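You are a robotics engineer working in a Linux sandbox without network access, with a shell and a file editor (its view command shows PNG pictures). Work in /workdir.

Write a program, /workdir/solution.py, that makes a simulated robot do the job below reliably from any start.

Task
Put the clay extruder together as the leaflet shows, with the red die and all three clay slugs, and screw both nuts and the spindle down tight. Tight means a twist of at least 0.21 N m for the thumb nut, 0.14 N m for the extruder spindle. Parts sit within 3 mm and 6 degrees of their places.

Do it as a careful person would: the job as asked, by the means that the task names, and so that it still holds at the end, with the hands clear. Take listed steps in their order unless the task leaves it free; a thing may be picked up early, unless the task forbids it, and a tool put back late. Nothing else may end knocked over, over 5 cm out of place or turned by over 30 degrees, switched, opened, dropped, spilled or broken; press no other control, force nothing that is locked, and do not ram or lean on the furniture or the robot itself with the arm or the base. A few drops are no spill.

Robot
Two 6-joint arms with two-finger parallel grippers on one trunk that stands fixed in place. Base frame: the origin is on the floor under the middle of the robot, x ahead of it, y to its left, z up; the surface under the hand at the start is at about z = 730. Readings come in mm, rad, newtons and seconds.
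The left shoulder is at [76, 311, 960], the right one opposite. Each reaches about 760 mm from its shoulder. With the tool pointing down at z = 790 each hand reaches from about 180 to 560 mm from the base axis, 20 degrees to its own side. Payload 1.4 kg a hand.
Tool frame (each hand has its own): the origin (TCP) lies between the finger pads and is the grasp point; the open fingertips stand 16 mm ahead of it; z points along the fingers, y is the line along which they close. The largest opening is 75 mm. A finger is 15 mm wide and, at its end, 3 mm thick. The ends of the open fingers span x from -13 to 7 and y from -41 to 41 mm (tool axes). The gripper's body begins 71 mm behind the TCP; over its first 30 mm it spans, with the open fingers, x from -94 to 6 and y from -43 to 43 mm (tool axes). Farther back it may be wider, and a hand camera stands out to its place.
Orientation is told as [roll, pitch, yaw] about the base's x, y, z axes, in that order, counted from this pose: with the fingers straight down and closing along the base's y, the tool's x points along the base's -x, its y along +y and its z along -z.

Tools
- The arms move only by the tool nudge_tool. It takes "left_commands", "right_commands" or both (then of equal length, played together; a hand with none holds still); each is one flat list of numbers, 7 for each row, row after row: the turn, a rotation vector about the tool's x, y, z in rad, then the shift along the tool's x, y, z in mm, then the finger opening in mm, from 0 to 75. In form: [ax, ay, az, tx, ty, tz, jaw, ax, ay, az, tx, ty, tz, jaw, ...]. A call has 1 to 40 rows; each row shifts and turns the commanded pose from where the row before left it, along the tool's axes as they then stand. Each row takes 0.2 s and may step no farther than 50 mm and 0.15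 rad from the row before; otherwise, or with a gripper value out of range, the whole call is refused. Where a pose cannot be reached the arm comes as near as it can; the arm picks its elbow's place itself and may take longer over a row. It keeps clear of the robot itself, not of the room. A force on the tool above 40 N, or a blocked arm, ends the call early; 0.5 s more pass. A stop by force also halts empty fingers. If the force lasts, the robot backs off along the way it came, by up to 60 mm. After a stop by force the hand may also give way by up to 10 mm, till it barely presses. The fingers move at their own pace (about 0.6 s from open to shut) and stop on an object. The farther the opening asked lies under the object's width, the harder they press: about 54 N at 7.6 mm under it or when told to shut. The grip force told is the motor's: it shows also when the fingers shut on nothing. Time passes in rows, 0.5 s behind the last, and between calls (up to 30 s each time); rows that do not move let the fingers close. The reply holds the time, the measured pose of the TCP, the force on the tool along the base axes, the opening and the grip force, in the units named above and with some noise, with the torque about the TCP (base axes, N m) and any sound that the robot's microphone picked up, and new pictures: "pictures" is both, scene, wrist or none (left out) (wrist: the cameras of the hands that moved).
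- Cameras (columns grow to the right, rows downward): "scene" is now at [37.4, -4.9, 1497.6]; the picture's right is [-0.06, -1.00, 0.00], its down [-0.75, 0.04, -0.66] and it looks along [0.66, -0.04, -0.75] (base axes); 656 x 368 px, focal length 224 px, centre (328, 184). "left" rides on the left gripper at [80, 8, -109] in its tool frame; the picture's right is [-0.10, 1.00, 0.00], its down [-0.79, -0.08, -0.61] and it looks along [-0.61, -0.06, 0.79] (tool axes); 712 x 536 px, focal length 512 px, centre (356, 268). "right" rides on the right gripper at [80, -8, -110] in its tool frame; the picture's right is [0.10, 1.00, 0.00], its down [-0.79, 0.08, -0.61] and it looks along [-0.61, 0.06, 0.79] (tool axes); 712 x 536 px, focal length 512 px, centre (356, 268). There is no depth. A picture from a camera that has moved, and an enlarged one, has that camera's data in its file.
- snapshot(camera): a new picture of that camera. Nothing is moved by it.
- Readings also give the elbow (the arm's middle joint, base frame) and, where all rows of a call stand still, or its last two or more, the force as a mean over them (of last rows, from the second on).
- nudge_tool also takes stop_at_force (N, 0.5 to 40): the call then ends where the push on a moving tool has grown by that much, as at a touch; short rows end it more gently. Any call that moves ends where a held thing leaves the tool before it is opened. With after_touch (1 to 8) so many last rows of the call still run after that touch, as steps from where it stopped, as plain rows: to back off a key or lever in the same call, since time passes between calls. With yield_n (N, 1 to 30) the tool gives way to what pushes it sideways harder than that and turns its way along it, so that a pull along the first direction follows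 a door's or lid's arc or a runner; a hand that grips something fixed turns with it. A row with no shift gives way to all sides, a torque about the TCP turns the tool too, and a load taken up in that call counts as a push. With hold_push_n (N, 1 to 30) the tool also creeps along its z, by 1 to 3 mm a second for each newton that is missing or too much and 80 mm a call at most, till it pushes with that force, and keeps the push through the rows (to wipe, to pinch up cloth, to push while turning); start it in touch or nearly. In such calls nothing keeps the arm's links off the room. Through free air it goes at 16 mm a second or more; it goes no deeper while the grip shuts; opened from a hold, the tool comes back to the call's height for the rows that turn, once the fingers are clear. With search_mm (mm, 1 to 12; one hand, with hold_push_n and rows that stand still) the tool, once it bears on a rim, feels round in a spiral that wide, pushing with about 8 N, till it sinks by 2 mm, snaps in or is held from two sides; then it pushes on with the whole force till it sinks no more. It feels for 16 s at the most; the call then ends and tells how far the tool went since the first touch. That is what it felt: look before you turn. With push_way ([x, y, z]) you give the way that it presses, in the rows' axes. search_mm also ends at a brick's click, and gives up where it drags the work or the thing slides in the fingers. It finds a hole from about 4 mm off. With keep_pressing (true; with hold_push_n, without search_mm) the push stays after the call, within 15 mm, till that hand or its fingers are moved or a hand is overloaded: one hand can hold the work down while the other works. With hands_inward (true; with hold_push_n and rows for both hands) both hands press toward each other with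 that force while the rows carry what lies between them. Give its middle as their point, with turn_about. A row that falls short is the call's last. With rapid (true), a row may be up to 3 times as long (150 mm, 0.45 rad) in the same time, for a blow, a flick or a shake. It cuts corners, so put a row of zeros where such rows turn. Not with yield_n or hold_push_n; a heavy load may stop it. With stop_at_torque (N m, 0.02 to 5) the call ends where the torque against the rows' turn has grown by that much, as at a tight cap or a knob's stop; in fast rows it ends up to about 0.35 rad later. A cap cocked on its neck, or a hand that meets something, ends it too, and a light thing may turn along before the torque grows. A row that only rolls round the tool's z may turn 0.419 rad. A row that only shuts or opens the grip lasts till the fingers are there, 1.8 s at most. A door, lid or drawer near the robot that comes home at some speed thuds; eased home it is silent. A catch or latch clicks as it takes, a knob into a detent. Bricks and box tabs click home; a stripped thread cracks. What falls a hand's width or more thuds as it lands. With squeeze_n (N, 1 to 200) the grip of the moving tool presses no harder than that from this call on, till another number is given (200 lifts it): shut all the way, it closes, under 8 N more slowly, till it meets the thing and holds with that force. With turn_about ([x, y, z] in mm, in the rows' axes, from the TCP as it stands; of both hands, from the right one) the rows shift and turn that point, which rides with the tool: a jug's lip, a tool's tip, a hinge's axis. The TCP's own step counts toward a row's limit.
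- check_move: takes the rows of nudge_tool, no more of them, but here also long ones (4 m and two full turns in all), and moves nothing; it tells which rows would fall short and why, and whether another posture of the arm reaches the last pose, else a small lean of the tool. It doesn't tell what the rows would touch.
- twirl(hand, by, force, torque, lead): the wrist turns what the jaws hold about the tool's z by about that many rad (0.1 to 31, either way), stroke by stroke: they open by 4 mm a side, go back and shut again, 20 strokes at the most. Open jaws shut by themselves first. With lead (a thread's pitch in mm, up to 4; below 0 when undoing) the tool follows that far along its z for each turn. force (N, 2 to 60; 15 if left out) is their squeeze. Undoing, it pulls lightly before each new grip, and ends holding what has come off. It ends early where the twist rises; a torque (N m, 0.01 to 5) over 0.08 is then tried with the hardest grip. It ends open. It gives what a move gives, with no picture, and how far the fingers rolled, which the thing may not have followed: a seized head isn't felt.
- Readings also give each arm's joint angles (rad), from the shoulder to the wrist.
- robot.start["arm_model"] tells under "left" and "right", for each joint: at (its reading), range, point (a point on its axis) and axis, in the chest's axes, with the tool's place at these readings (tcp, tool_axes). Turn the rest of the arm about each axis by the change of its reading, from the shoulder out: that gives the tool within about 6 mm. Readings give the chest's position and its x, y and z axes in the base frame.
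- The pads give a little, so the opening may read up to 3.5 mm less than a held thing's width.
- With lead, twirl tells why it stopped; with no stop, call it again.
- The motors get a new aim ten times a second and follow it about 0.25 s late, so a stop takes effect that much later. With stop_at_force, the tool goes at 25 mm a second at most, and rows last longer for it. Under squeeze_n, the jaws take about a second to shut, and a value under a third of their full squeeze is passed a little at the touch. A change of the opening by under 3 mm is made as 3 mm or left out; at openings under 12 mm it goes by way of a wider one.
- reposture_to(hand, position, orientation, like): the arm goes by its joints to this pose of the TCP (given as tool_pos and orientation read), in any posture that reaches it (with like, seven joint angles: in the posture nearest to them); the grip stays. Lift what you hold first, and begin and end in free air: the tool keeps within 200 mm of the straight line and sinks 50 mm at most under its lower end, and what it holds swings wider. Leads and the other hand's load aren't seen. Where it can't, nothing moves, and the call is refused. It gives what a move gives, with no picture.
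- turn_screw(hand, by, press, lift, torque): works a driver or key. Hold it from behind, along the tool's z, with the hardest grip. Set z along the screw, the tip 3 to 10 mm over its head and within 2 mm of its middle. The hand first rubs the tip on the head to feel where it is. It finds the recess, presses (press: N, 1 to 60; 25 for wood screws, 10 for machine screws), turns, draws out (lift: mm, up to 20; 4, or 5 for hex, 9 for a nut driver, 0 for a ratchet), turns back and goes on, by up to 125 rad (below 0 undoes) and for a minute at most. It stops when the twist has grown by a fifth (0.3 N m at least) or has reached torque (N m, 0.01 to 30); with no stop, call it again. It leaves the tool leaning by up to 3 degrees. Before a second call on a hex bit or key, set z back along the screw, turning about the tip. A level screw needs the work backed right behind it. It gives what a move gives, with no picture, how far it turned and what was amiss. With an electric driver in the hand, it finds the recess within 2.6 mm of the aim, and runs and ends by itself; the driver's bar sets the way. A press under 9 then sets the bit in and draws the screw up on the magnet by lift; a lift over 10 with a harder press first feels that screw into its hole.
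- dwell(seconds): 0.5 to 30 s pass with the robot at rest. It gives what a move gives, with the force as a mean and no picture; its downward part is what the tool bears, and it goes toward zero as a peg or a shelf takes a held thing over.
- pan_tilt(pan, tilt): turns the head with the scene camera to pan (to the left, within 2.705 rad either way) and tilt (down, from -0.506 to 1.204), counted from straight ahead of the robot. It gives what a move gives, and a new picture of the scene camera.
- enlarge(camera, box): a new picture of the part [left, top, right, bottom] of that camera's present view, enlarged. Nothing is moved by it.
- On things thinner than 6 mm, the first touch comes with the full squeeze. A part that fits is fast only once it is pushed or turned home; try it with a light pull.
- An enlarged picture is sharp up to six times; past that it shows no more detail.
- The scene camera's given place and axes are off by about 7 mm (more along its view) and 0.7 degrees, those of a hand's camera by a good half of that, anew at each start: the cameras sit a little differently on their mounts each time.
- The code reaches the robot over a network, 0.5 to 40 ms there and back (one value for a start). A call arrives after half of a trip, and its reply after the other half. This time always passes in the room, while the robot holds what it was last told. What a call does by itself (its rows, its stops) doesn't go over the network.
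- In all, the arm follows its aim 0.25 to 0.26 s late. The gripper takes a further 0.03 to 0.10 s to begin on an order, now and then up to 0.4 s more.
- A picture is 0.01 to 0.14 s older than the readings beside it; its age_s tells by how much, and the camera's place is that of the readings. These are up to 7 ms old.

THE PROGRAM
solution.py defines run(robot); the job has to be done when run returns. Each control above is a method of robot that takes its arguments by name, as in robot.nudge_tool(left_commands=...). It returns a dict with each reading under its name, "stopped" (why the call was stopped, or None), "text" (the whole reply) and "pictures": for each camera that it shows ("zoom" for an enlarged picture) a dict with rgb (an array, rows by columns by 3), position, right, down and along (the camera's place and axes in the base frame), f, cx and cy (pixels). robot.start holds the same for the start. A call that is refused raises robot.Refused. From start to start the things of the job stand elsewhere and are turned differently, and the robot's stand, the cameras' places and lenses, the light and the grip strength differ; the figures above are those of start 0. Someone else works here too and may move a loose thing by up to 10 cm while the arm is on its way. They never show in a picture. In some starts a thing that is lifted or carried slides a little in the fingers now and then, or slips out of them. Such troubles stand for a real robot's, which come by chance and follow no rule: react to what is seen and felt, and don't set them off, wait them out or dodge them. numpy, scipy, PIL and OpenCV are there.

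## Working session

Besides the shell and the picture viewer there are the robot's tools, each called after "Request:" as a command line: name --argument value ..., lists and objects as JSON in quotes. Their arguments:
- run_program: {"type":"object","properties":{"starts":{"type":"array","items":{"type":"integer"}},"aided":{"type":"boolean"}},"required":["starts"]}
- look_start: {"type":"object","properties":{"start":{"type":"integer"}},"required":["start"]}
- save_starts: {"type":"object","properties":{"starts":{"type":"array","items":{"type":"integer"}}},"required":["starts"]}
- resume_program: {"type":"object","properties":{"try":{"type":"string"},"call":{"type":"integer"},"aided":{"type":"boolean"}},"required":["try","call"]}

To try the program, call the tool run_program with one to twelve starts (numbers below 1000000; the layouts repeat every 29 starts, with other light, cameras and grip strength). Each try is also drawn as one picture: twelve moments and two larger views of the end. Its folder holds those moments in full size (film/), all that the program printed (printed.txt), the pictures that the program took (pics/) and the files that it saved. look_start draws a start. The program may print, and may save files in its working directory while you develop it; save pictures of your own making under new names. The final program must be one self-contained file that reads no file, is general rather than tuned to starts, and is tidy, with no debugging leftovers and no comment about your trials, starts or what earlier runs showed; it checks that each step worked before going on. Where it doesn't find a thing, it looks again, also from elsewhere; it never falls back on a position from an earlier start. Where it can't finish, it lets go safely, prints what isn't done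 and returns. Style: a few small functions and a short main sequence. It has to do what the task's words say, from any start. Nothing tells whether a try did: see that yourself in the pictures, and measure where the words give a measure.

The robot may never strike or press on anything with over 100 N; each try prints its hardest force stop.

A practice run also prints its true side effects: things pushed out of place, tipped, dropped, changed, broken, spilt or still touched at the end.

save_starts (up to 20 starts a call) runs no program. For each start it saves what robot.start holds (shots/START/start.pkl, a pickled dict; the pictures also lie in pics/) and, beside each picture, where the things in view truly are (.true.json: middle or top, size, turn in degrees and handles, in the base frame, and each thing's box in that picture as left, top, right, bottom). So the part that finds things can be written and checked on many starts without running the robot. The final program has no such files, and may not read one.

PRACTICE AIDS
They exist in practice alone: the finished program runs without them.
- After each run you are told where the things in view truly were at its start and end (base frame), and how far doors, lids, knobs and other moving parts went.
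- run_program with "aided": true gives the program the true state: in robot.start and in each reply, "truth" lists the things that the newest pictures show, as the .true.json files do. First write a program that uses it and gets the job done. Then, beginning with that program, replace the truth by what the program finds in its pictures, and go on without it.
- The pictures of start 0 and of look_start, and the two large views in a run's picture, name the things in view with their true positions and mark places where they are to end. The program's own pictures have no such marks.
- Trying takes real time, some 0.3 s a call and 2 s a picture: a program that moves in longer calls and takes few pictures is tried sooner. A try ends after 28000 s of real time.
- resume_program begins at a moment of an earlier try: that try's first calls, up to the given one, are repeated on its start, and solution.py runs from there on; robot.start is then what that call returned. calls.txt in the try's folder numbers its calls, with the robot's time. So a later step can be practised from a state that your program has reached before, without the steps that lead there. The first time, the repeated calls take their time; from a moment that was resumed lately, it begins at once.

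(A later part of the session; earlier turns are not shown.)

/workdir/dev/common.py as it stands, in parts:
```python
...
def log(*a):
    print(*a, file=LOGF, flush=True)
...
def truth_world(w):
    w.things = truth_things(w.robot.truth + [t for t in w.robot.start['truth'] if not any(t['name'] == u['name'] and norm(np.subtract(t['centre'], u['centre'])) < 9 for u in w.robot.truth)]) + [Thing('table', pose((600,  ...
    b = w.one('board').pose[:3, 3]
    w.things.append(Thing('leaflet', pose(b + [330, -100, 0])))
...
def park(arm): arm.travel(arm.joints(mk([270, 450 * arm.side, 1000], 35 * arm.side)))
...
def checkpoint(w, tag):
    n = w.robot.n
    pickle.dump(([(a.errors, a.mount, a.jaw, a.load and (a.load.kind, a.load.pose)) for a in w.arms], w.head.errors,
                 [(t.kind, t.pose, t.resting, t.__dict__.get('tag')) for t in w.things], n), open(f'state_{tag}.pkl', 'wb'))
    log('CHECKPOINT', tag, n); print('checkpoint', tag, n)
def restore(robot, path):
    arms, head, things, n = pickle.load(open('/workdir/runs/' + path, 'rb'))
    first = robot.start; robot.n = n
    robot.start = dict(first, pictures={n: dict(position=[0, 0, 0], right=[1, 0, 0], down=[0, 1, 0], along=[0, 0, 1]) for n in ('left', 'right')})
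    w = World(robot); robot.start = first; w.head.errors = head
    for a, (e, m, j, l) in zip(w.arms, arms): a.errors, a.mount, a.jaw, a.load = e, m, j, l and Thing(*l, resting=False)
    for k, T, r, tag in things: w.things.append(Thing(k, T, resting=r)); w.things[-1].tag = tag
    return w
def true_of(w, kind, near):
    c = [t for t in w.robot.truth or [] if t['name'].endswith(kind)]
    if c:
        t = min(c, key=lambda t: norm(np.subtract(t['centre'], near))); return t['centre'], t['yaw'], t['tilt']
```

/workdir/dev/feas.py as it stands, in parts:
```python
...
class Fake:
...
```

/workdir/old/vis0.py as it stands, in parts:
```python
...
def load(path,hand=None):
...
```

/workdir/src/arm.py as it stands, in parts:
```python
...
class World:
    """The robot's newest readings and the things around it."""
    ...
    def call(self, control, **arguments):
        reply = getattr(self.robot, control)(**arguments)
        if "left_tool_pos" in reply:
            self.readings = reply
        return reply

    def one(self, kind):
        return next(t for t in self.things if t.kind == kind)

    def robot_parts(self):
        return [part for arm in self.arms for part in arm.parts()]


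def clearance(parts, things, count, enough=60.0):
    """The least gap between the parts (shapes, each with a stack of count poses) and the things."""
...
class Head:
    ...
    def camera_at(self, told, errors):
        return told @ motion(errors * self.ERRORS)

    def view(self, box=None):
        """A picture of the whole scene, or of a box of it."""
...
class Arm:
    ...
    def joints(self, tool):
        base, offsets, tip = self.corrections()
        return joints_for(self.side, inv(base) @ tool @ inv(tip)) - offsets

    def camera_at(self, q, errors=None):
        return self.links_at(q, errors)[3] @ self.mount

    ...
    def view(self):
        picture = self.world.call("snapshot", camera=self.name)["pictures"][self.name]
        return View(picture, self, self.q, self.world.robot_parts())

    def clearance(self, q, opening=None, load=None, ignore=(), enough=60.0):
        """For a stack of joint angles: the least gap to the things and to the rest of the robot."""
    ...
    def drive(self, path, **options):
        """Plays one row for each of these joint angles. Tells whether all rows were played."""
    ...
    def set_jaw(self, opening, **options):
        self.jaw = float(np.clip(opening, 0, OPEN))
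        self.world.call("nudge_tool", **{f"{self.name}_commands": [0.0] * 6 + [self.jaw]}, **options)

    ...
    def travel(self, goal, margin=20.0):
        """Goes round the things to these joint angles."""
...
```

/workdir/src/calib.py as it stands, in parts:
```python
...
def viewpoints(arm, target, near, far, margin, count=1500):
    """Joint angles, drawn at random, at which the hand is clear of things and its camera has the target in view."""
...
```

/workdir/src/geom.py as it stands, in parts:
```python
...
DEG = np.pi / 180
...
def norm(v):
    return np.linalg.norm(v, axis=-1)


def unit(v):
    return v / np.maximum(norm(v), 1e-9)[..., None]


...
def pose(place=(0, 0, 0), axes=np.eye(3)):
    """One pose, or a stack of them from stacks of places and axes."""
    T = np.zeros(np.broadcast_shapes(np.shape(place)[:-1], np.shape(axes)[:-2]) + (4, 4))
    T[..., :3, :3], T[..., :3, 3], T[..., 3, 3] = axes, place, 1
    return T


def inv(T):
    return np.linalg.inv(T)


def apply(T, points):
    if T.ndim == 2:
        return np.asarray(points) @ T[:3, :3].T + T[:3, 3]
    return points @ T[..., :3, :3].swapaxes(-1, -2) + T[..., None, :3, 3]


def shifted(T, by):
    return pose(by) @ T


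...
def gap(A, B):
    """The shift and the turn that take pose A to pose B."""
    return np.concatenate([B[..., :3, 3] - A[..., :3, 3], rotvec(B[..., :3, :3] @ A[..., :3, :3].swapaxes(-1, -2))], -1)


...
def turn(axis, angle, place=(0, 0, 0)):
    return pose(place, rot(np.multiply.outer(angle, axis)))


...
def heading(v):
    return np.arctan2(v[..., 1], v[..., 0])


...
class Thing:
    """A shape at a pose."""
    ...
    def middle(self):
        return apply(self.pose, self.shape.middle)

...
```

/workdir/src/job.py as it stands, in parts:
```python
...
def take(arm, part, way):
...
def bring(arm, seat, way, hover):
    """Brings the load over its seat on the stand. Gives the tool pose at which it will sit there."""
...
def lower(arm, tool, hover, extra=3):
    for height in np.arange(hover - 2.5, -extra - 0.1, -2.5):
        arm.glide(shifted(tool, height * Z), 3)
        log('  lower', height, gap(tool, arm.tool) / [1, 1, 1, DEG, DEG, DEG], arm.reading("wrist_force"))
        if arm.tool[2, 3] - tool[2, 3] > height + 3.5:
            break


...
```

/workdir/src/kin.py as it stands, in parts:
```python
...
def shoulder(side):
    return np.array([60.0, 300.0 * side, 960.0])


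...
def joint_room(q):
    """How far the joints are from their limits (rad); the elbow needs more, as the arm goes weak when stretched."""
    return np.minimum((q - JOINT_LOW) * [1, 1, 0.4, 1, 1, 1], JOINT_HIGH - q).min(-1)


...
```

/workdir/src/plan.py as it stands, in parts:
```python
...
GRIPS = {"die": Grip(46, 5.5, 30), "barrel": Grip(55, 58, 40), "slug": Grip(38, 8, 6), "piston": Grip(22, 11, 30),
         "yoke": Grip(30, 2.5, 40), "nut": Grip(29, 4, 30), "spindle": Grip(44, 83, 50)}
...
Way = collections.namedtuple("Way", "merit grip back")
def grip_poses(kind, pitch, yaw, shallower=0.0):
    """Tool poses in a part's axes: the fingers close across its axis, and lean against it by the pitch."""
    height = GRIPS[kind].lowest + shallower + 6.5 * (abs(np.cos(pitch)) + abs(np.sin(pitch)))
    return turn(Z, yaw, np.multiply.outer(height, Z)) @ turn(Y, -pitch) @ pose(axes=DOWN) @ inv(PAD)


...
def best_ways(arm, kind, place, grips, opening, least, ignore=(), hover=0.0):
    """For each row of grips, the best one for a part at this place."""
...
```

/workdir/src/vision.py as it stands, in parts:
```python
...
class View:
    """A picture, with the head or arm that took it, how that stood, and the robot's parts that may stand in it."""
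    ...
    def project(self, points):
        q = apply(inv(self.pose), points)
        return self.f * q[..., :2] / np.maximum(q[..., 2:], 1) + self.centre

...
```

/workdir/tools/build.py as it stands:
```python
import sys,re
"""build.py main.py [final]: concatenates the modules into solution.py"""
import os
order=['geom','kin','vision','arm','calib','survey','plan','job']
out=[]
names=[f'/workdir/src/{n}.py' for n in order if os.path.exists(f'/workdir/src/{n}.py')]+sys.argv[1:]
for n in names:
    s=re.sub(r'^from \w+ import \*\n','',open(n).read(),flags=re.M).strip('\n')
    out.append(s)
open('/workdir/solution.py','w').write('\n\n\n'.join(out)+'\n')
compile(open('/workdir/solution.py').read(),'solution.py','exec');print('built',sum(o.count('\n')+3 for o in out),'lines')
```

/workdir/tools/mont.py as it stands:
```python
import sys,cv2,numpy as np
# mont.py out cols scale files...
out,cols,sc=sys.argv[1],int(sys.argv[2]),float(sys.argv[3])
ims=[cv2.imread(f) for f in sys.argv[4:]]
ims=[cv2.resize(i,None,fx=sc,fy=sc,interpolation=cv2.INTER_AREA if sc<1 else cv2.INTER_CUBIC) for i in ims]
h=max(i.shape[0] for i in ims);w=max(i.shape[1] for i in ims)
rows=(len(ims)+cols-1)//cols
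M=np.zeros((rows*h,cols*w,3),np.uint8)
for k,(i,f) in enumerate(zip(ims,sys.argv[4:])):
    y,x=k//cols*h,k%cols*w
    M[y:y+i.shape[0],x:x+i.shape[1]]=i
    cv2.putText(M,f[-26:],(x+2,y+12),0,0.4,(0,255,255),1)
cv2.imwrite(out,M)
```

```bash
cd /workdir && cat > dev/feas2.py <<'E'
import sys;sys.path.insert(0,'/workdir/dev')
from feas import *
P=np.array([-20,-10,0,10,20,30,40,50,60,70,80,90])
print(P)
for n in map(int,sys.argv[1:]):
    w=World(Fake(n));truth_world(w);st=w.one('stand');w.things=[t for t in w.things if t.kind in('stand','board','table','leaflet')]
    w.things+=[Thing(k,st.pose@pose((0,0,z))) for k,z in(('barrel',57),('yoke',159))]
    print('START',n,st.pose[:2,3],round(heading(st.pose[:3,0])/DEG))
    for kind,x,z in(('nut',56,180),('nut',-56,180),('spindle',0,160)):
        goal=st.pose@pose((x,0,z));out=f'  {kind:8s}'
        for a in w.arms:
            out+=' |'
            for p in P:
                yaw=np.arange(0,360,5)*DEG
                q=a.joints(goal@grip_poses(kind,p*DEG,yaw));ok=joint_room(q)>0.08
                if ok.any(): ok[ok]=a.clearance(q[ok],GRIPS[kind].width+8,enough=10)>3
                run=best=0
                for v in np.r_[ok,ok]: run=run+1 if v else 0;best=max(best,run)
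                out+=f'{min(best,72)*5:4d}'
        print(out)
        w.things.append(Thing(kind,st.pose@pose((x,0,z-7))))
E
OMP_NUM_THREADS=1 python dev/feas2.py 22 0 1 2 7 13 14 24 27 25 20 11
```

```text
[-20 -10   0  10  20  30  40  50  60  70  80  90]
START 22 [470. -35.] -90
  nut      |   0   0   0   0   0  40 100 120 130 140 105  95 |  30  25  20 140 160 165 160 160 160 150 145  80
  nut      |  20  10   0   0 125 145 150 155 155 150 145 125 |  10   0   0   0  45 120 140 145 150 120 110  85
  spindle  |   0   0   0   0   0  55 105 125 135 140 145 125 |   5   0   0   0  40 110 130 140 140 145 140 125
START 0 [470.  65.] -90
  nut      |  15  10   0   0 115 140 145 155 155 150 115 100 |  15   0   0   0  80 130 140 150 150 150 145 130
  nut      |  35  35  35 180 175 170 170 165 160 155 145  80 |   0   0   0   0   0   0  75 105 125 100 100  80
  spindle  |  10   0   0   0  75 125 135 145 145 145 145 125 |   0   0   0   0   0   0  90 115 130 135 140 130
START 1 [566.  74.] -35
  nut      |   0   0   0   0   0   0  45  95 115 125  65  60 |   0   0   0   0   0   0   0  50  90 110 115 115
  nut      |  20   5   0   0 120 140 150 150 150 150 150 130 |   0   0   0   0   0   0  35  90 110 120 130 135
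  spindle  |   0   0   0   0   0   0  80 110 125 135 140 130 |   0   0   0   0   0   0   0  40  85 105 120 135
START 2 [520. -35.] -90
  nut      |   0   0   0   0   0   0  55  95 115 125 105 100 |  15   5   0   0 105 135 145 150 150 150 145 125
  nut      |   5   0   0   0   0 100 125 135 145 145 145 130 |   0   0   0   0   0  55 105 125 135 115 115  90
  spindle  |   0   0   0   0   0   0  65 100 120 130 135 130 |   0   0   0   0   0  50 105 125 135 145 145 125
START 7 [420. 115.] -90
  nut      |  40  40  55 215 185 175 170 165 160 155  40  25 |  15   5   0   0  95 135 145 145 155 145 100  65
  nut      |  55  65 235 230 215 195 185 175 165 155  50  25 |   0   0   0   0   0   0  70 100 120  95  95  20
  spindle  |  25  20   0  90 145 150 150 150 150 150 140  50 |   0   0   0   0   0   0  85 115 125 135 140 130
START 13 [565. -21.] -12
  nut      |   0   0   0   0   0   0   0  45  85 105  65  70 |   0   0   0   0   0   0   0  80 110 120  90  85
  nut      |   0   0   0   0   0  90 120 130 140 140 140 130 |   5   0   0   0   0 105 125 135 145 145 145 125
  spindle  |   0   0   0   0   0   0   0  75 105 120 135 135 |   0   0   0   0   0   0  50  95 115 125 135 130
START 14 [420. -85.] -90
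  nut      |   0   0   0   0   0  25  95 120 130 135  95  40 |  45  60  90 230 215 190 180 170 165 145  50  30
  nut      |  25  10   0   0 130 150 150 160 150 150  95  60 |  35  30  30 170 170 165 165 160 155 120  45  15
  spindle  |   0   0   0   0   0  60 110 130 135 140 140  95 |  25  10   0   5 135 145 150 155 150 145 140  55
START 24 [586.  20.] 125
  nut      |   0   0   0   0   0  85 115 135 140 145 145 130 |   0   0   0   0   0   0  30  90 110 120 130 135
  nut      |   0   0   0   0   0   0   0  55  85  80  75  60 |   0   0   0   0   0   0   0  80 105 120 130 115
  spindle  |   0   0   0   0   0   0   0  80 105 120 130 130 |   0   0   0   0   0   0   0  60  95 115 125 135
START 27 [ 538. -100.] 178
  nut      |   0   0   0   0   0   0  85 115 125 135 140 130 |  30  20  10 110 160 160 160 160 160 150 150 120
  nut      |   0   0   0   0   0   0   0   0  75  75  80  65 |   0   0   0   0   0  30 100 120 130  95  80  55
  spindle  |   0   0   0   0   0   0   0  50  90 110 125 135 |   0   0   0   0   0  75 115 135 135 145 145 125
START 25 [538.   2.] -26
  nut      |   0   0   0   0   0   0  15  85 105 120  60  55 |   0   0   0   0   0   0  65 100 120 130 110 105
  nut      |  15   5   0   0 100 135 145 150 150 150 145 125 |   5   0   0   0   0 100 125 140 140 145 145 130
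  spindle  |   0   0   0   0   0   0  70 105 120 130 140 130 |   0   0   0   0   0   0  70 100 120 130 140 130
START 20 [438. -15.] -7
  nut      |   0   0   0   0   0   0   0   0   0   0   0   0 |   0   0   0   0   0   0   0   0   0   0   0   0
  nut      |  35  35  40 185 175 170 170 165 160 150  60  45 |  35  40  50 215 185 165 160 155 155 145  45  40
  spindle  |   5   0   0   0   0 110 130 140 140 135 135 125 |  10   0   0   0  75 125 135 125 125 120 115 105
START 11 [468.  87.] -173
  nut      |  45  50  90 230 200 185 175 170 160 155  60  40 |  10   0   0   0  55 125 145 145 145 145  95  65
  nut      |  15   5   0   0 100 135 145 150 150 100  90  60 |   0   0   0   0   0   0  50  90 110 100  90  70
  spindle  |  10   0   0   0  95 130 145 145 145 145 145 125 |   0   0   0   0   0   0  70 105 120 130 140 130
```

```bash
cd /workdir && cat > dev/exp6.py <<'E'
def arc_of(arm, kind, place, pitch, opening):
    yaw = np.arange(-180, 180, 5) * DEG + heading(place[:3, 3] - shoulder(arm.side)) - heading(place[:3, 0])
    q = arm.joints(place @ grip_poses(kind, pitch, yaw)); ok = joint_room(q) > 0.1
    ok[ok] = arm.clearance(q[ok], opening, enough=10) > 3
    i = np.flatnonzero(ok); runs = np.split(i, np.flatnonzero(np.diff(i) > 1) + 1); r = max(runs, key=len)
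    return yaw[r[-1]], yaw[r[0]]
def sweep(arm, place, kind, pitch, a, b, dz=0, rate=0.12, **opt):
    n = int(abs(b - a) / rate) + 1; s = np.arange(1, n + 1) / n
    tools = pose(np.outer(s * dz, Z)) @ place @ grip_poses(kind, pitch, a + s * (b - a))
    return arm.drive(arm.joints(tools), **opt)
def main(robot):
    w = restore(robot, '015_start22/state_yoke0_done.pkl')
    st = w.one('stand'); st.pose = turn(Z, -90 * DEG, (470, -35, 742))
    for k, z in (('die', 53), ('barrel', 57), ('piston', 132.5), ('yoke', 159)):
        [t for t in w.things if t.kind == k and not t.resting][0].pose = st.pose @ pose((0, 0, z))
    arm = w.arms[1]; kind = 'nut'; pitch = 40 * DEG
    part = min([t for t in w.things if t.kind == 'nut'], key=lambda t: t.middle[0])
    seat = pose((56, 0, 183)); place = st.pose @ seat
    a, b = arc_of(arm, kind, place, pitch, 37); log('arc', a / DEG, b / DEG)
    grips = grip_poses(kind, pitch, np.arange(0, 360, 10) * DEG)[None]
    way = best_ways(arm, kind, part.pose, grips, 43, 55)[0]; log(way.merit, way.back)
    take(arm, part, way)
    tool = bring(arm, seat, Way(1, grip_poses(kind, pitch, a), 55), 10)
    log('  truth', true_of(w, kind, arm.tool[:3, 3]), apply(arm.tool @ arm.load.pose, arm.load.shape.middle), st.pose[:3, 3])
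    checkpoint(w, 'nut_hover')
    lower(arm, tool, 10, 12)
    arm.view(); log('  truth', true_of(w, kind, arm.tool[:3, 3]), apply(arm.tool @ arm.load.pose, arm.load.shape.middle))
    w.call('enlarge', camera='right', box=[200, 100, 512, 340])
    checkpoint(w, 'nut_down')
    for k in range(4):
        place = shifted(arm.tool @ inv(grip_poses(kind, pitch, a)), 0 * Z) if k == 0 else place
        z0 = arm.tool[2, 3]
        m = (a + b) / 2
        for u, v in ((a, m), (m, b)):
            sweep(arm, shifted(place, -2 * Z), kind, pitch, u, v)
            log('   miss', gap(place @ grip_poses(kind, pitch, v), arm.tool) / [1, 1, 1, DEG, DEG, DEG])
        arm.view(); log('  truth', true_of(w, kind, arm.tool[:3, 3]))
        arm.set_jaw(38)
        arm.view(); log('  truth open', true_of(w, kind, arm.tool[:3, 3]))
        log('   miss', gap(place @ grip_poses(kind, pitch, b), arm.tool) / [1, 1, 1, DEG, DEG, DEG])
        sweep(arm, place, kind, pitch, b, a, rate=0.145)
        log('   miss', gap(place @ grip_poses(kind, pitch, a), arm.tool) / [1, 1, 1, DEG, DEG, DEG])
        arm.set_jaw(0)
        log('   miss', gap(place @ grip_poses(kind, pitch, a), arm.tool) / [1, 1, 1, DEG, DEG, DEG])
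    checkpoint(w, 'nut_4')
E
python tools/build.py dev/common.py dev/exp6.py
```

```text
built 1105 lines
```

Request:
resume_program --try "015_start22" --call 245 --aided true

```text
start 22: the program ran to its end; ended at 322 s after 13 calls; force stops 0; side effects: extruder nut is still touched; picture: runs/016_start22/film.png
truly, at the start (base frame, mm): extruder stand middle [470.0, -35.0, 834.0], turned -90.0 degrees; extruder die middle [514.0, 345.0, 737.0], turned 115.0 degrees; extruder barrel middle [412.0, 181.0, 784.0], turned -1.0 degrees; clay slug middle [561.0, 67.0, 753.0], turned -175.0 degrees; clay slug middle [474.0, 78.0, 753.0], turned -179.0 degrees; clay slug middle [556.0, 180.0, 753.0], turned -168.0 degrees; extruder piston middle [471.0, -280.0, 753.0], turned 167.0 degrees; extruder yoke middle [544.0, -261.0, 752.0], turned -108.0 degrees; thumb nut middle [364.0, -80.0, 751.0], turned -88.0 degrees; thumb nut middle [552.0, -101.0, 751.0], turned 1.0 degrees; extruder spindle middle [343.0, -333.0, 745.0], turned 148.0 degrees; extruder die middle [394.0, 258.0, 749.0], turned -90.0 degrees; extruder board middle [470.0, -35.0, 753.0], turned -90.0 degrees; extruder die middle [546.0, 258.0, 749.0], turned -90.0 degrees
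truly, at the end (base frame, mm): extruder stand middle [470.0, -35.0, 834.0], turned -90.0 degrees; extruder die middle [470.0, -35.0, 802.0], turned 110.0 degrees; extruder barrel middle [470.0, -34.0, 841.0], turned -40.0 degrees; extruder piston middle [470.0, -34.0, 886.0], turned -72.0 degrees; extruder yoke middle [470.0, -35.0, 912.0], turned -90.0 degrees; thumb nut middle [472.0, -144.0, 998.0], turned -44.0 degrees; extruder spindle middle [343.0, -333.0, 745.0], turned 146.0 degrees; extruder board middle [470.0, -35.0, 753.0], turned -90.0 degrees; extruder die middle [394.0, 258.0, 749.0], turned -90.0 degrees; leaflet middle [778.0, -114.0, 863.0], turned -87.0 degrees; extruder die middle [546.0, 258.0, 749.0], turned -90.0 degrees
Traceback (most recent call last):
  File "solution.py", line 1016, in run
    try: main(p)
         ~~~~^^^
  File "solution.py", line 1081, in main
    tool = bring(arm, seat, Way(1, grip_poses(kind, pitch, a), 55), 10)
  File "solution.py", line 946, in bring
    arm.travel(arm.joints(backed(shifted(tool, hover * Z), way.back)))
    ~~~~~~~~~~^^^^^^^^^^^^^^^^^^^^^^^^^^^^^^^^^^^^^^^^^^^^^^^^^^^^^^^^
  File "solution.py", line 697, in travel
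    raise Trouble("the arm was stopped on its way")
<run_path>.Trouble: the arm was stopped on its way
```

```bash
cd /workdir && cat runs/016_start22/log.txt | cut -c1-420; python - <<'E'
import pickle
L=pickle.load(open('runs/016_start22/log.pkl','rb'));print(L[-1][2]['text'])
E
```

```text
arc 192.0104904398196 42.01049043981958
0.8332145829805432 55.0
#246 nudge_tool {'right_commands': 1} t=305.0 [469.0, -84.2, 973.2] F[-0.1, 0.0, -0.5] M[0.0, -0.02, 0.01] o=42.9 g=0.0 None  [0.7s]
#247 nudge_tool {'right_commands': 16} t=308.8 [333.6, -114.1, 804.5] F[0.9, 0.2, 0.1] M[0.01, 0.03, 0.01] o=42.9 g=0.0 None  [3.0s]
#248 snapshot {'camera': 'right'} t=None None FNone MNone o=None g=None None taken [1.1s]
  refit nut 0.85 [-2.57 -2.4   0.58 -0.04 -0.39 -0.  ]
#249 nudge_tool {'right_commands': 4} t=310.4 [351.4, -92.8, 768.0] F[-1.6, -1.8, 1.4] M[0.02, 0.02, 0.07] o=42.9 g=0.0 None  [1.7s]
  miss [-0.09 -0.13  0.41]
#250 nudge_tool {'right_commands': 3} t=311.4 [356.6, -87.7, 761.3] F[-0.4, -0.3, 1.8] M[-0.05, -0.05, 0.01] o=42.9 g=0.0 None  [1.0s]
  miss [-1.33 -0.15 -0.53]
#251 nudge_tool {'right_commands': 1} t=312.1 [356.1, -87.6, 760.3] F[0.1, -0.5, 1.5] M[0.02, 0.01, 0.01] o=42.9 g=0.1 None  [0.8s]
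#252 nudge_tool {'right_commands': 1} t=312.9 [354.4, -87.8, 759.7] F[1.3, -0.5, 0.4] M[-0.03, 0.02, -0.02] o=42.9 g=0.1 None  [0.7s]
#253 nudge_tool {'right_commands': 1} t=313.6 [354.7, -88.2, 759.9] F[0.8, 1.1, 0.1] M[0.0, 0.02, 0.01] o=42.9 g=0.2 None  [1.3s]
#254 nudge_tool {'right_commands': 1} t=314.3 [355.3, -88.2, 761.0] F[-0.2, 0.0, -0.5] M[-0.02, 0.01, 0.02] o=42.9 g=0.1 None  [0.8s]
  miss [-0.    0.38 -0.26]
#255 nudge_tool {'right_commands': 1, 'squeeze_n': 30} t=315.6 [356.2, -87.9, 761.7] F[0.2, 0.6, -0.1] M[0.02, -0.02, -0.02] o=28.9 g=26.0 None  [1.6s]
  moved [0.89 0.31 0.7 ] 28.9
#256 nudge_tool {'right_commands': 6} t=317.3 [356.6, -88.8, 791.4] F[0.2, 0.1, -0.8] M[0.0, -0.01, 0.0] o=28.9 g=26.1 None  [2.9s]
#257 snapshot {'camera': 'right'} t=None None FNone MNone o=None g=None None taken [1.0s]
  load 0.76 [-1.04  0.12  1.22 -0.03  1.57  0.02]
#258 nudge_tool {'right_commands': 19} t=321.8 [469.8, -157.3, 1009.2] F[-0.9, -0.4, -0.7] M[-0.01, 0.03, 0.0] o=28.9 g=26.1 None right hand out of reach, approached as far as the arm can: row 18 (row 18: joint 4 at its end (1 is at the shoulder); short by 21.0 mm and 0.105 rad) [8.4s]
clock: 321.8
left_tool_pos: [265.9, 448.3, 999.7]
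left_orientation: [-0.012, 0.038, 0.609]
left_wrist_force: [0.9, -0.1, -0.9]
left_wrist_torque: [-0.03, -0.02, -0.02]
left_opening: 42.2
left_finger_force: 0.0
left_joint angles: [-0.628, 0.134, 0.0, 1.611, 1.435, 1.56, -0.019]
left_elbow: [105.1, 333.2, 1222.1]
right_tool_pos: [469.8, -157.3, 1009.2]
right_orientation: [0.071, -0.742, 1.557]
right_wrist_force: [-0.9, -0.4, -0.7]
right_wrist_torque: [-0.01, 0.03, 0.0]
right_opening: 28.9
right_finger_force: 26.1
right_joint angles: [0.148, 0.635, 0.0, 0.925, 1.527, 0.827, -1.414]
right_elbow: [235.1, -274.0, 1173.0]
right hand out of reach, approached as far as the arm can: row 18 (row 18: joint 4 at its end (1 is at the shoulder); short by 21.0 mm and 0.105 rad)
right joints allow a turn about the tool's z of: [0.0, -0.524]
chest position: [-0.2, -0.1, 960.1]
chest axes: [[1.0, 0.0, 0.0], [0.0, 1.0, 0.0], [0.0, 0.0, 1.0]]
head pan, tilt: [-0.171, 1.009]
```

```bash
cd /workdir && python - <<'E'
s=open('dev/exp6.py').read()
s=s.replace("tool = bring(arm, seat, Way(1, grip_poses(kind, pitch, a), 55), 10)","a0 = a - 45 * DEG\n    tool = bring(arm, seat, Way(1, grip_poses(kind, pitch, a0), 30), 10)")
s=s.replace("place = shifted(arm.tool @ inv(grip_poses(kind, pitch, a)), 0 * Z) if k == 0 else place","place = pose(((arm.tool @ arm.load.pose)[2, 3] - place[2, 3]) * Z) @ place if k == 0 else place")
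s=s.replace("for u, v in ((a, m), (m, b)):","for u, v in ((a if k else a0, m), (m, b)):")
s=s.replace("arm.set_jaw(38)","arm.set_jaw(38); arm.load = None")
open('dev/exp6.py','w').write(s)
E
python tools/build.py dev/common.py dev/exp6.py
```

```text
built 1106 lines
```

Request:
resume_program --try "015_start22" --call 245 --aided true

```text
start 22: the program ran to its end; ended at 340 s after 39 calls; force stops 0; side effects: extruder yoke is still touched; picture: runs/017_start22/film.png
truly, at the start (base frame, mm): extruder stand middle [470.0, -35.0, 834.0], turned -90.0 degrees; extruder die middle [514.0, 345.0, 737.0], turned 115.0 degrees; extruder barrel middle [412.0, 181.0, 784.0], turned -1.0 degrees; clay slug middle [561.0, 67.0, 753.0], turned -175.0 degrees; clay slug middle [474.0, 78.0, 753.0], turned -179.0 degrees; clay slug middle [556.0, 180.0, 753.0], turned -168.0 degrees; extruder piston middle [471.0, -280.0, 753.0], turned 167.0 degrees; extruder yoke middle [544.0, -261.0, 752.0], turned -108.0 degrees; thumb nut middle [364.0, -80.0, 751.0], turned -88.0 degrees; thumb nut middle [552.0, -101.0, 751.0], turned 1.0 degrees; extruder spindle middle [343.0, -333.0, 745.0], turned 148.0 degrees; extruder die middle [394.0, 258.0, 749.0], turned -90.0 degrees; extruder board middle [470.0, -35.0, 753.0], turned -90.0 degrees; extruder die middle [546.0, 258.0, 749.0], turned -90.0 degrees
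truly, at the end (base frame, mm): extruder stand middle [470.0, -35.0, 834.0], turned -90.0 degrees; extruder barrel middle [470.0, -34.0, 841.0], turned -40.0 degrees; extruder piston middle [470.0, -34.0, 886.0], turned -72.0 degrees; extruder yoke middle [470.0, -35.0, 912.0], turned -90.0 degrees; thumb nut middle [520.0, -167.0, 751.0], turned -172.0 degrees; extruder board middle [470.0, -35.0, 753.0], turned -90.0 degrees; leaflet middle [778.0, -114.0, 863.0], turned -87.0 degrees; extruder die middle [394.0, 258.0, 749.0], turned -90.0 degrees; extruder die middle [546.0, 258.0, 749.0], turned -90.0 degrees
checkpoint nut_hover 270
checkpoint nut_down 278
line 1100, in main
    sweep(arm, place, kind, pitch, b, a, rate=0.145)
    ~~~~~^^^^^^^^^^^^^^^^^^^^^^^^^^^^^^^^^^^^^^^^^^^
  File "solution.py", line 1068, in sweep
    return arm.drive(arm.joints(tools), **opt)
           ~~~~~~~~~^^^^^^^^^^^^^^^^^^^^^^^^^^
  File "solution.py", line 626, in drive
    reply = self.world.call("nudge_tool", **{f"{self.name}_commands": rows.ravel().tolist()}, **options)
  File "solution.py", line 513, in call
    reply = getattr(self.robot, control)(**arguments)
  File "solution.py", line 988, in f
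    t = time.time(); r = getattr(s._r, name)(**k); s.n += 1
                         ~~~~~~~~~~~~~~~~~~~^^^^^
           ~~~~~~~~~~~~^^
Refused: row 1 steps farther than a row can; nothing moved
```

```bash
cd /workdir && tail -n +18 runs/017_start22/log.txt | cut -c1-220 | sed "s/nudge_tool {'right_commands': //; s/ None  \[.*//" | grep -v snapshot
```

```text
#256 6} t=317.3 [357.1, -89.0, 791.6] F[0.9, -0.2, 0.4] M[0.02, 0.0, 0.01] o=28.9 g=26.0
  load 0.72 [ 0.07 -0.06 -0.47  0.01  0.05 -0.  ]
#258 15} t=321.1 [454.4, -115.4, 975.7] F[-1.4, -0.9, -0.5] M[0.04, -0.01, -0.02] o=28.9 g=25.4
  load 0.74 [-1.07  0.05  1.02  0.05  2.17 -0.04]
  refit stand 0.78 [-0.29  2.09  0.99  0.17 -0.08 -0.05]
#260 4} t=322.8 [464.7, -97.1, 953.4] F[1.5, 0.4, -0.8] M[0.0, 0.04, -0.04] o=28.9 g=25.7
#261 1} t=323.5 [465.1, -97.9, 953.4] F[0.4, -0.1, 0.1] M[-0.01, 0.0, 0.01] o=28.9 g=26.0
#262 1} t=324.2 [464.8, -97.5, 954.4] F[0.3, 0.0, -0.3] M[-0.01, 0.0, 0.0] o=28.9 g=25.9
#263 1} t=324.9 [463.6, -97.4, 954.0] F[1.2, 0.0, -0.4] M[-0.02, -0.03, 0.0] o=28.9 g=26.4
#264 1} t=325.6 [464.3, -96.9, 954.7] F[-1.6, -0.2, -0.9] M[0.03, 0.0, 0.0] o=28.9 g=26.1
  miss [ 0.1  -0.58 -0.81  0.01 -0.02  0.26]
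  load 0.72 [ 0.9  -0.05 -0.66  0.04 -1.72 -0.04]
  refit stand 0.79 [ 0.07  0.01 -0.19  0.07 -0.1   0.05]
#266 1} t=326.7 [465.3, -95.8, 954.4] F[-1.8, -0.1, -0.6] M[0.0, 0.0, 0.0] o=28.9 g=25.8
#267 1} t=327.4 [464.8, -97.0, 954.7] F[-0.5, -1.6, -0.9] M[-0.04, 0.01, 0.0] o=28.9 g=26.6
#268 1} t=328.1 [464.5, -97.4, 952.4] F[1.5, 0.1, -0.6] M[-0.03, 0.03, -0.01] o=28.9 g=26.1
#269 1} t=328.8 [465.6, -96.5, 954.5] F[-1.3, -0.5, -0.1] M[0.02, -0.01, 0.03] o=28.9 g=26.3
#270 1} t=329.5 [465.4, -95.7, 954.1] F[-0.3, 0.7, 0.2] M[0.02, 0.01, -0.01] o=28.9 g=25.4
  miss [-0.48 -0.9  -0.11  0.09  0.23 -0.24]
  truth ([472.0, -87.0, 944.0], -83.0, 1) [469.99 -88.42 945.18] [470.07 -32.53 742.8 ]
CHECKPOINT nut_hover 270
#271 1} t=330.4 [464.7, -97.3, 951.2] F[-1.1, 0.4, 0.3] M[-0.06, 0.01, 0.01] o=28.9 g=25.7
  lower 7.5 [-0.17 -0.74  7.16 -0.01  0.22  0.17] [-1.1  0.4  0.3]
#272 1} t=331.1 [464.4, -96.2, 949.1] F[2.5, -0.6, 0.2] M[0.0, -0.01, -0.02] o=28.9 g=25.8
  lower 5.0 [-0.5   0.33  5.1  -0.14 -0.12 -0.24] [ 2.5 -0.6  0.2]
#273 1} t=331.8 [465.3, -97.0, 947.1] F[-0.7, 0.6, -0.4] M[-0.02, 0.04, 0.02] o=28.9 g=26.0
  lower 2.5 [ 0.42 -0.52  3.11  0.21 -0.07 -0.24] [-0.7  0.6 -0.4]
#274 2} t=332.7 [465.4, -96.4, 945.1] F[0.9, -0.3, 4.3] M[-0.01, 0.03, -0.04] o=28.9 g=25.9
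  lower 0.0 [ 0.54  0.1   1.11  0.14 -0.14  0.09] [ 0.9 -0.3  4.3]
#275 2} t=333.6 [465.6, -94.7, 944.1] F[-0.6, -1.2, 4.3] M[-0.03, 0.02, -0.04] o=28.9 g=26.2
  lower -2.5 [ 0.71  1.8   0.15  0.4  -0.53  0.33] [-0.6 -1.2  4.3]
#276 2} t=334.5 [466.9, -93.8, 943.1] F[-1.4, -1.4, 6.1] M[0.01, 0.03, 0.02] o=28.9 g=25.8
  lower -5.0 [ 1.99  2.69 -0.79  0.84 -0.9   0.51] [-1.4 -1.4  6.1]
  truth ([474.0, -84.0, 935.0], -83.0, 3) [471.6  -86.44 934.38]
#278 enlarge {'camera': 'right', 'box': [200, 100, 512, 340]} t=None None FNone MNone o=None g=None None 2.23 times; it has an f, cx and cy of its own [0.9s]
CHECKPOINT nut_down 278
#279 5} t=336.1 [471.6, -92.2, 943.0] F[0.7, 0.4, 6.0] M[0.02, 0.01, 0.01] o=28.9 g=26.4
   miss [ 6.89  2.82  0.3   0.6  -1.65  0.13]
#280 11} t=338.8 [472.7, -95.7, 944.4] F[1.3, 1.5, 10.7] M[0.01, 0.0, 0.02] o=28.9 g=25.5
   miss [ 1.36 -6.85 -0.73 -2.28 -1.23 -0.68]
  truth ([475.0, -98.0, 935.0], 172.0, 4)
#282 1} t=340.0 [463.5, -96.3, 934.0] F[1.2, 1.0, 1.9] M[0.02, -0.03, 0.0] o=38.0 g=0.2 None heard: thud [4.4s]
  truth open ([520.0, -167.0, 751.0], -172.0, 0)
   miss [ -7.66  -7.55 -11.23  -2.43   2.33  -0.71]
```

```bash
cd /workdir && ls runs/017_start22/pics; python -c "
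import json
for t in json.load(open('shots/22/pics/000_scene.true.json'))['things']: print(t)"; python tools/mont.py /tmp/m.png 2 1 $(ls runs/017_start22/pics/*.png | sed -n '3,6p')
```

```text
282_right.json
282_right.png
285_right.json
285_right.png
294_right.json
294_right.png
297_right.json
297_right.png
303_right.json
303_right.png
315_right.json
315_right.png
316_zoom.json
316_zoom.png
320_right.json
320_right.png
322_right.json
322_right.png
{'name': 'extruder stand', 'centre': [470.0, -35.0, 834.0], 'size': [156.0, 104.0, 184.0], 'yaw': -90.0, 'tilt': 0, 'foot_top_z': [742.0, 926.0], 'box': [287, 155, 334, 205]}
{'name': 'extruder die', 'centre': [514.0, 345.0, 737.0], 'size': [46.0, 46.0, 14.0], 'yaw': 115.0, 'tilt': 0, 'foot_top_z': [730.0, 744.0], 'box': [197, 190, 212, 202]}
{'name': 'extruder barrel', 'centre': [412.0, 181.0, 784.0], 'size': [55.0, 55.0, 84.0], 'yaw': -1.0, 'tilt': 0, 'foot_top_z': [742.0, 826.0], 'box': [234, 194, 258, 221]}
{'name': 'clay slug', 'centre': [561.0, 67.0, 753.0], 'size': [38.0, 38.0, 22.0], 'yaw': -175.0, 'tilt': 0, 'foot_top_z': [742.0, 764.0], 'box': [274, 166, 285, 177]}
{'name': 'clay slug', 'centre': [474.0, 78.0, 753.0], 'size': [38.0, 38.0, 22.0], 'yaw': -179.0, 'tilt': 0, 'foot_top_z': [742.0, 764.0], 'box': [273, 186, 284, 198]}
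{'name': 'clay slug', 'centre': [556.0, 180.0, 753.0], 'size': [38.0, 38.0, 22.0], 'yaw': -168.0, 'tilt': 0, 'foot_top_z': [742.0, 764.0], 'box': [244, 172, 255, 183]}
{'name': 'extruder piston', 'centre': [471.0, -280.0, 753.0], 'size': [39.0, 39.0, 23.0], 'yaw': 167.0, 'tilt': 0, 'foot_top_z': [742.0, 765.0], 'box': [369, 174, 380, 184]}
{'name': 'extruder yoke', 'centre': [544.0, -261.0, 752.0], 'size': [144.0, 30.0, 20.0], 'yaw': -108.0, 'tilt': 0, 'foot_top_z': [742.0, 762.0], 'box': [346, 158, 384, 170]}
{'name': 'thumb nut', 'centre': [364.0, -80.0, 751.0], 'size': [30.0, 30.0, 19.0], 'yaw': -88.0, 'tilt': 0, 'foot_top_z': [742.0, 761.0], 'box': [323, 207, 332, 217]}
{'name': 'thumb nut', 'centre': [552.0, -101.0, 751.0], 'size': [30.0, 30.0, 19.0], 'yaw': 1.0, 'tilt': 0, 'foot_top_z': [742.0, 761.0]}
{'name': 'extruder spindle', 'centre': [343.0, -333.0, 745.0], 'size': [46.0, 46.0, 101.0], 'yaw': 148.0, 'tilt': 78, 'foot_top_z': [708.0, 782.0], 'box': [386, 196, 416, 214]}
{'name': 'extruder die', 'centre': [394.0, 258.0, 749.0], 'size': [46.0, 46.0, 14.0], 'yaw': -90.0, 'tilt': 0, 'foot_top_z': [742.0, 756.0], 'box': [219, 214, 234, 228]}
{'name': 'extruder board', 'centre': [470.0, -35.0, 753.0], 'size': [660.0, 220.0, 46.0], 'yaw': -90.0, 'tilt': 0, 'foot_top_z': [730.0, 776.0], 'box': [216, 155, 406, 234]}
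{'name': 'extruder die', 'centre': [546.0, 258.0, 749.0], 'size': [46.0, 46.0, 14.0], 'yaw': -90.0, 'tilt': 0, 'foot_top_z': [742.0, 756.0], 'box': [221, 177, 235, 189]}
```

View /tmp/m.png

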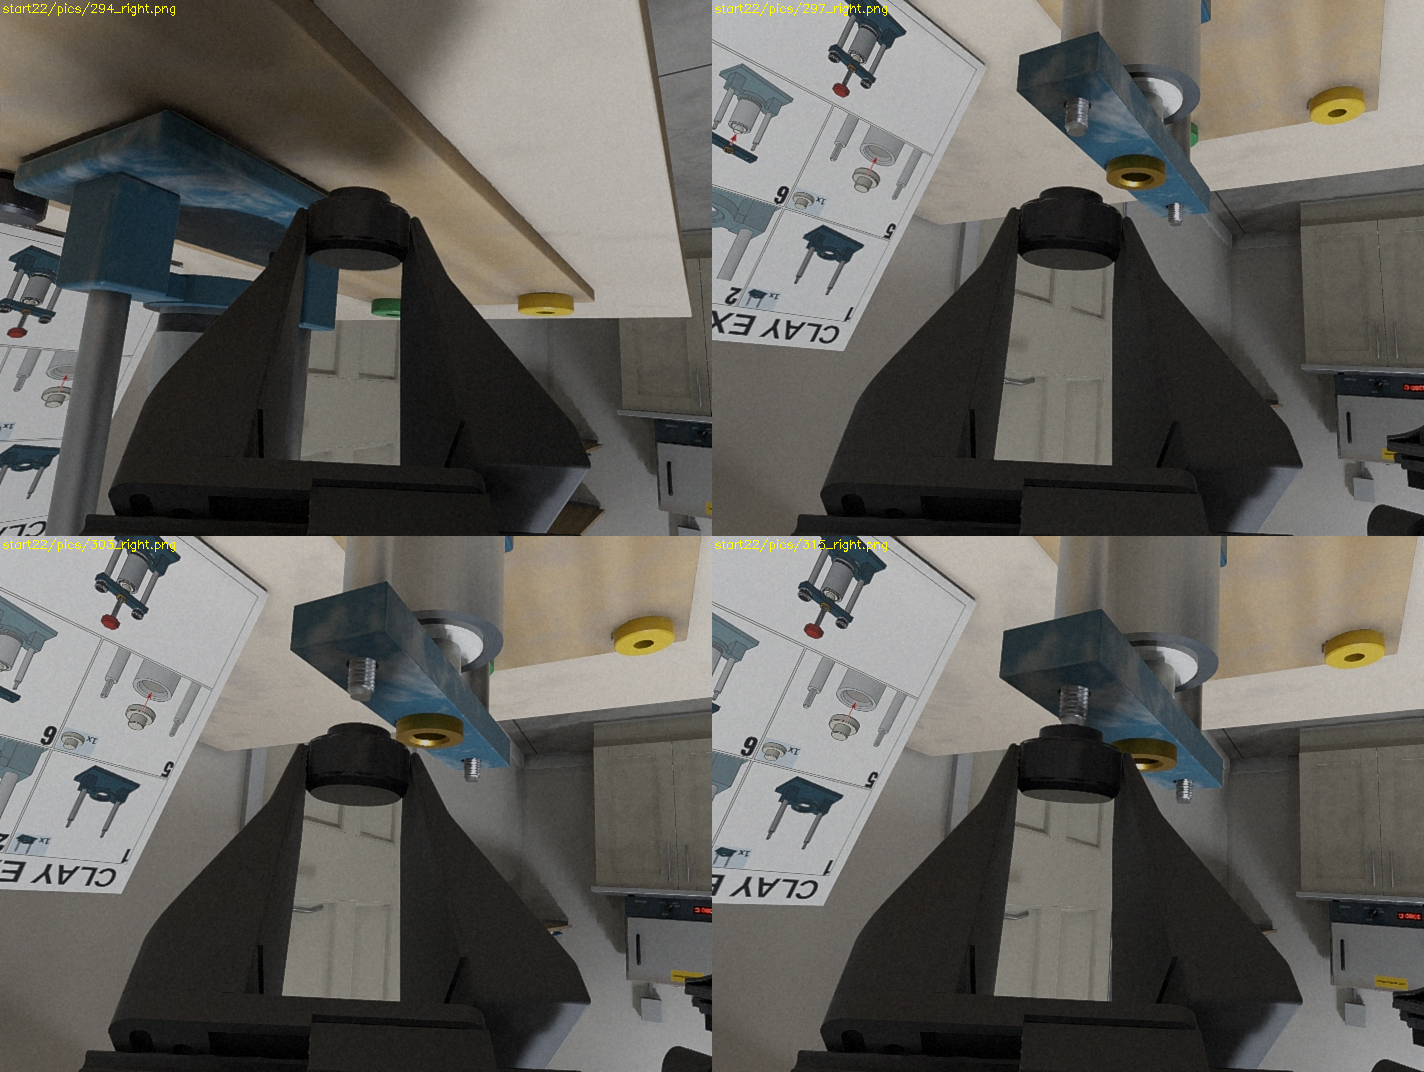

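```bash
cd /workdir && cat tools/dims2.py; for r in runs/*; do echo $r $(ls $r/pics/*.png 2>/dev/null | wc -l) $(ls $r/pics/*zoom.png 2>/dev/null | wc -l); done
```

```text
import sys,glob,pickle,os;sys.path.insert(0,'old')
from vis0 import *;from shapes_dev import *
np.set_printoptions(suppress=True,precision=2,linewidth=200)
cams,W=pickle.load(open('/tmp/cams.pkl','rb'))
P['post_x']=56
S=shapes(P)
def getv(f,hand):
    v=load(f,hand)
    for g,T in cams.items():
        j=json.load(open(g.replace('.png','.json')))
        if os.path.dirname(g)==os.path.dirname(f) and np.allclose(j['position'],v.told[:3,3],atol=.5): v.pose=T.copy();return v,True
    return v,False
def search_obj(v,sh,T,sig,others=(),seed=0,levels=(8,8,8,5,5,3,3,2)):
    rng=np.random.default_rng(seed)
    i,c=visible(v,sh,T,others);w=sh.weights[i]*(.4+.6*c);i=rng.choice(i,200,p=w/w.sum())
    P_=apply(T,sh.points[i]);D=sh.tangents[i]@T[:3,:3].T
    uv=v.project(P_);t=unit(v.project(P_+D*.5)-uv);n2=np.c_[t[:,1]**2-t[:,0]**2,-2*t[:,0]*t[:,1]]
    x=rng.normal(size=(8000,6))*sig;px=np.linalg.norm(T[:3,3]-v.pose[:3,3])/v.f;c0=apply(T,sh.middle)
    for level in levels:
        Q=(P_-c0)@Rotation.from_rotvec(-x[:,3:]).as_matrix()+c0+x[:,None,:3]
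        sc=(cv2.remap(tensor(v,level),v.project(Q).astype(np.float32),None,cv2.INTER_LINEAR)*n2).sum(2).mean(1)
        best=x[np.argsort(-sc)[:30]]
        x=np.r_[best,np.repeat(best,50,0)+rng.normal(size=(1500,6))*(np.r_[[1]*3,[1/sh.radius]*3]*level*px*.8)]
    R=rot(x[0,3:]);return pose(R@(T[:3,3]-c0)+c0+x[0,:3],R@T[:3,:3])
pairs=[]
for f in cams:
    if '000_' in f and '006' in f: continue
    v,_=getv(f,'left' if 'left' in f else 'right')
    pairs.append([v,'stand',W[0][1]])
    for k,T in W[2:3]:
        if len(visible(v,S[k],T,[(S['stand'],W[0][1])])[0])>150: pairs.append([v,k,T])
R='runs/006_start0/pics/'
for n,h in(('016','left'),('018','left'),('024','right')): pairs.append([getv(R+n+'_zoom.png',h)[0],'stand',W[0][1]])
for n in('024','025','026'):
    v=load('runs/004_start0/pics/%s_zoom.png'%n);fit_camera(v,[(S[k],T) for k,T in W])
    if n!='026':pairs.append([v,'stand',W[0][1]]);
    if n=='025':pairs.append([v,'yoke',W[2][1]])
    if n=='024':pairs.append([v,'barrel',pose([414,272,742])])
Rp=rot(Y*np.radians(-26));pis=pose([346,-147,748]-Rp@[0,0,11.5],Rp)
a=-unit(np.array([np.cos(np.radians(97))*np.sin(np.radians(86)),np.sin(np.radians(97))*np.sin(np.radians(86)),-np.cos(np.radians(86))]))
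Rs=swing(Z,a);sp=pose([402,-273,750]-Rs@[0,0,50.5],Rs)
for n,h,k,T in [('002','left','die',W[8][1]),('004','left','die',W[8][1]),('007','left','barrel',pose([414,272,742])),('034','right','nut',W[5][1]),('038','right','piston',pis),('043','right','piston',pis),('048','right','spindle',sp),('050','right','spindle',sp),('058','right','holder',pose([440,-230,742]))]:
    v,ok=getv(R+n+'_zoom.png',h)
    w,_=getv(sorted(g for g in glob.glob(R+'*_%s.png'%h) if g<R+n)[-1],h)
    T=search_obj(w,S[k],T,(8,8,8,.04,.04,.04));T,s=fit_obj([w],S[k],T,reaches=(4,3,2));T,s=fit_obj([v],S[k],T,allcrease=True)
    print(n,k,T[:3,3],T[:3,2],s);pairs.append([v,k,T])
for n,k,T in [('004_start0/pics/044_right','nut',W[5][1]),('004_start0/pics/045_right','nut',W[6][1]),('004_start0/pics/035_left','slug',W[3][1]),('004_start0/pics/035_left','nut',W[5][1]),('004_start0/pics/027_left','barrel',pose([414,272,742])),('004_start0/pics/028_left','barrel',pose([414,272,742]))]:
    v,ok=getv('runs/'+n+'.png',n.split('_')[-1]);T=search_obj(v,S[k],T,(1,1,1,.01,.01,.01) if ok else (8,8,8,.04,.04,.04));T,s=fit_obj([v],S[k],T,reaches=(4,3,2));print(n,k,T[:3,3],T[:3,2],s);pairs.append([v,k,T])
keys=[k for k in P if k not in('slug_d','pis_d','post_x','bv')]
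for it,reach in enumerate((4,4,3,3,3,3,2,2,2,2)):
    S=shapes(P);dS={k:shapes({**P,k:P[k]+1e-4}) for k in keys}
    H=np.eye(len(keys))*30;b=np.zeros(len(keys))
    for pr in pairs:
        v,k,T=pr;oth=[(S['stand'],W[0][1])] if k=='yoke' else []
        r=reach*(1.5 if v.f>1500 else 1)
        if it in(0,3) and k=='stand':
            U=fit_obj([v],S[k],search_obj(v,S[k],T,(1.5,1.5,1.5,.005,.005,.005),levels=(4,3,3,2,2)),oth,(3,2,2));V=fit_obj([v],S[k],T,oth,(3,2,2));T=max(U,V,key=lambda x:x[1])[0]
        T,s=fit_obj([v],S[k],T,oth,(r,r),allcrease=k!='stand');pr[2]=T
        i,c=visible(v,S[k],T,oth,k!='stand');Pw=apply(T,S[k].points[i]);uv,n,off,w=measure(v,Pw,S[k].tangents[i]@T[:3,:3].T,r)
        J=jac(v,Pw,n,T[:3,3]);Jd=np.array([((dS[q][k].points[i]-S[k].points[i])@T[:3,:3].T*J[:,:3]).sum(1)/1e-4 if len(dS[q][k].points)==len(S[k].points) else np.zeros(len(i)) for q in keys]).T
        u=w*S[k].weights[i]/(1+(off/(r*.3))**2)**2
        A=J.T@(J*u[:,None])+np.eye(6)*1e-3;Jd=Jd-J@np.linalg.solve(A,J.T@(Jd*u[:,None]))
        H+=Jd.T@(Jd*u[:,None]);b+=Jd.T@(u*off)
    x=np.linalg.solve(H,b)*1.3
    for q,d in zip(keys,x): P[q]=max(P[q]+d,0.01)
print({k:round(float(v),2) for k,v in P.items()})
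S=shapes(P)
for j,(v,k,T) in enumerate(pairs):
    cv2.imwrite('/tmp/p%02d.png'%j,draw(v,[(S[k],T)]));print(j,v.path[-28:],k,end='; ')
pickle.dump(P,open('/tmp/P.pkl','wb'))
runs/003_start0 10 5
runs/004_start0 34 7
runs/005_start0 11 6
runs/006_start0 33 15
runs/007_start0 43 0
runs/007_start10 3 0
runs/007_start14 43 0
runs/007_start22 43 0
runs/007_start28 3 0
runs/007_start7 43 0
runs/008_start14 4 0
runs/009_start14 7 1
runs/010_start14 3 0
runs/011_start14 25 1
runs/012_start14 5 0
runs/013_start14 5 0
runs/014_start22 21 1
runs/015_start22 35 0
runs/016_start22 3 0
runs/017_start22 9 1
```

View /workdir/runs/017_start22/pics/316_zoom.png

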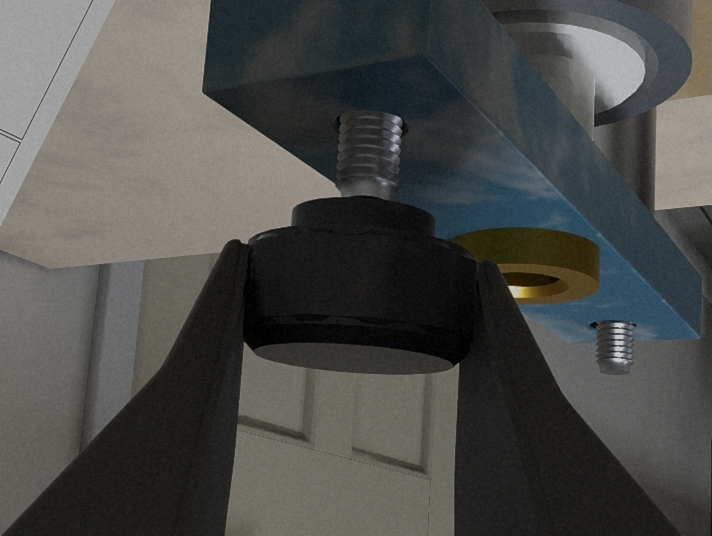

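```bash
cd /workdir && cat > dev/exp7.py <<'E'
def zoom_box(view, points, margin=12):
    px = view.project(points); lo, hi = px.min(0) - margin, px.max(0) + margin
    return [int(v) for v in (*np.maximum(lo, 0), *np.minimum(hi, view.rgb.shape[1::-1]))]
def keep(v, tag, thing):
    KEPT.append((tag, v.rgb, v.f, v.centre, v.pose, [(b.shape, b.pose) for b in v.blockers] and [(b.pose) for b in v.blockers], thing.pose))
KEPT = []
def zoom(arm, box):
    return View(arm.world.call('enlarge', camera=arm.name, box=box)['pictures']['zoom'], arm, arm.q, arm.world.robot_parts())
def main(robot):
    w = restore(robot, '017_start22/state_nut_hover.pkl')
    st = w.one('stand'); L, R = w.arms
    v = w.head.view()
    keep(w.head.view(zoom_box(v, apply(st.pose, st.shape.points), 5)), 'scene_stand', st)
    top = apply(st.pose, np.array([[x, y, z] for x in (-75, 75) for y in (-20, 20) for z in (150, 220)]))
    keep(w.head.view(zoom_box(v, top, 5)), 'scene_top', st)
    v = R.view(); keep(v, 'own', st); keep(zoom(R, [180, 20, 540, 290]), 'own_zoom', st)
    for name, target, near, far, pts in (('stand', st.middle, 300, 380, apply(st.pose, st.shape.points)), ('top', top.mean(0), 220, 300, top)):
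        qs = viewpoints(L, target, near, far, 40, 1500); eyes = unit(L.camera_at(qs, L.errors)[:, :3, 3] - target)
        chosen = [0]
        for k in range(3): chosen.append(np.argmax(norm(eyes[:, None] - eyes[chosen]).min(1)))
        for i in chosen:
            L.travel(qs[i], 35); v = L.view(); keep(v, name, st); keep(zoom(L, zoom_box(v, pts)), name + '_zoom', st)
    park(L)
    pickle.dump(KEPT, open('kept.pkl', 'wb'))
E
python tools/build.py dev/common.py dev/exp7.py
```

```text
built 1084 lines
```

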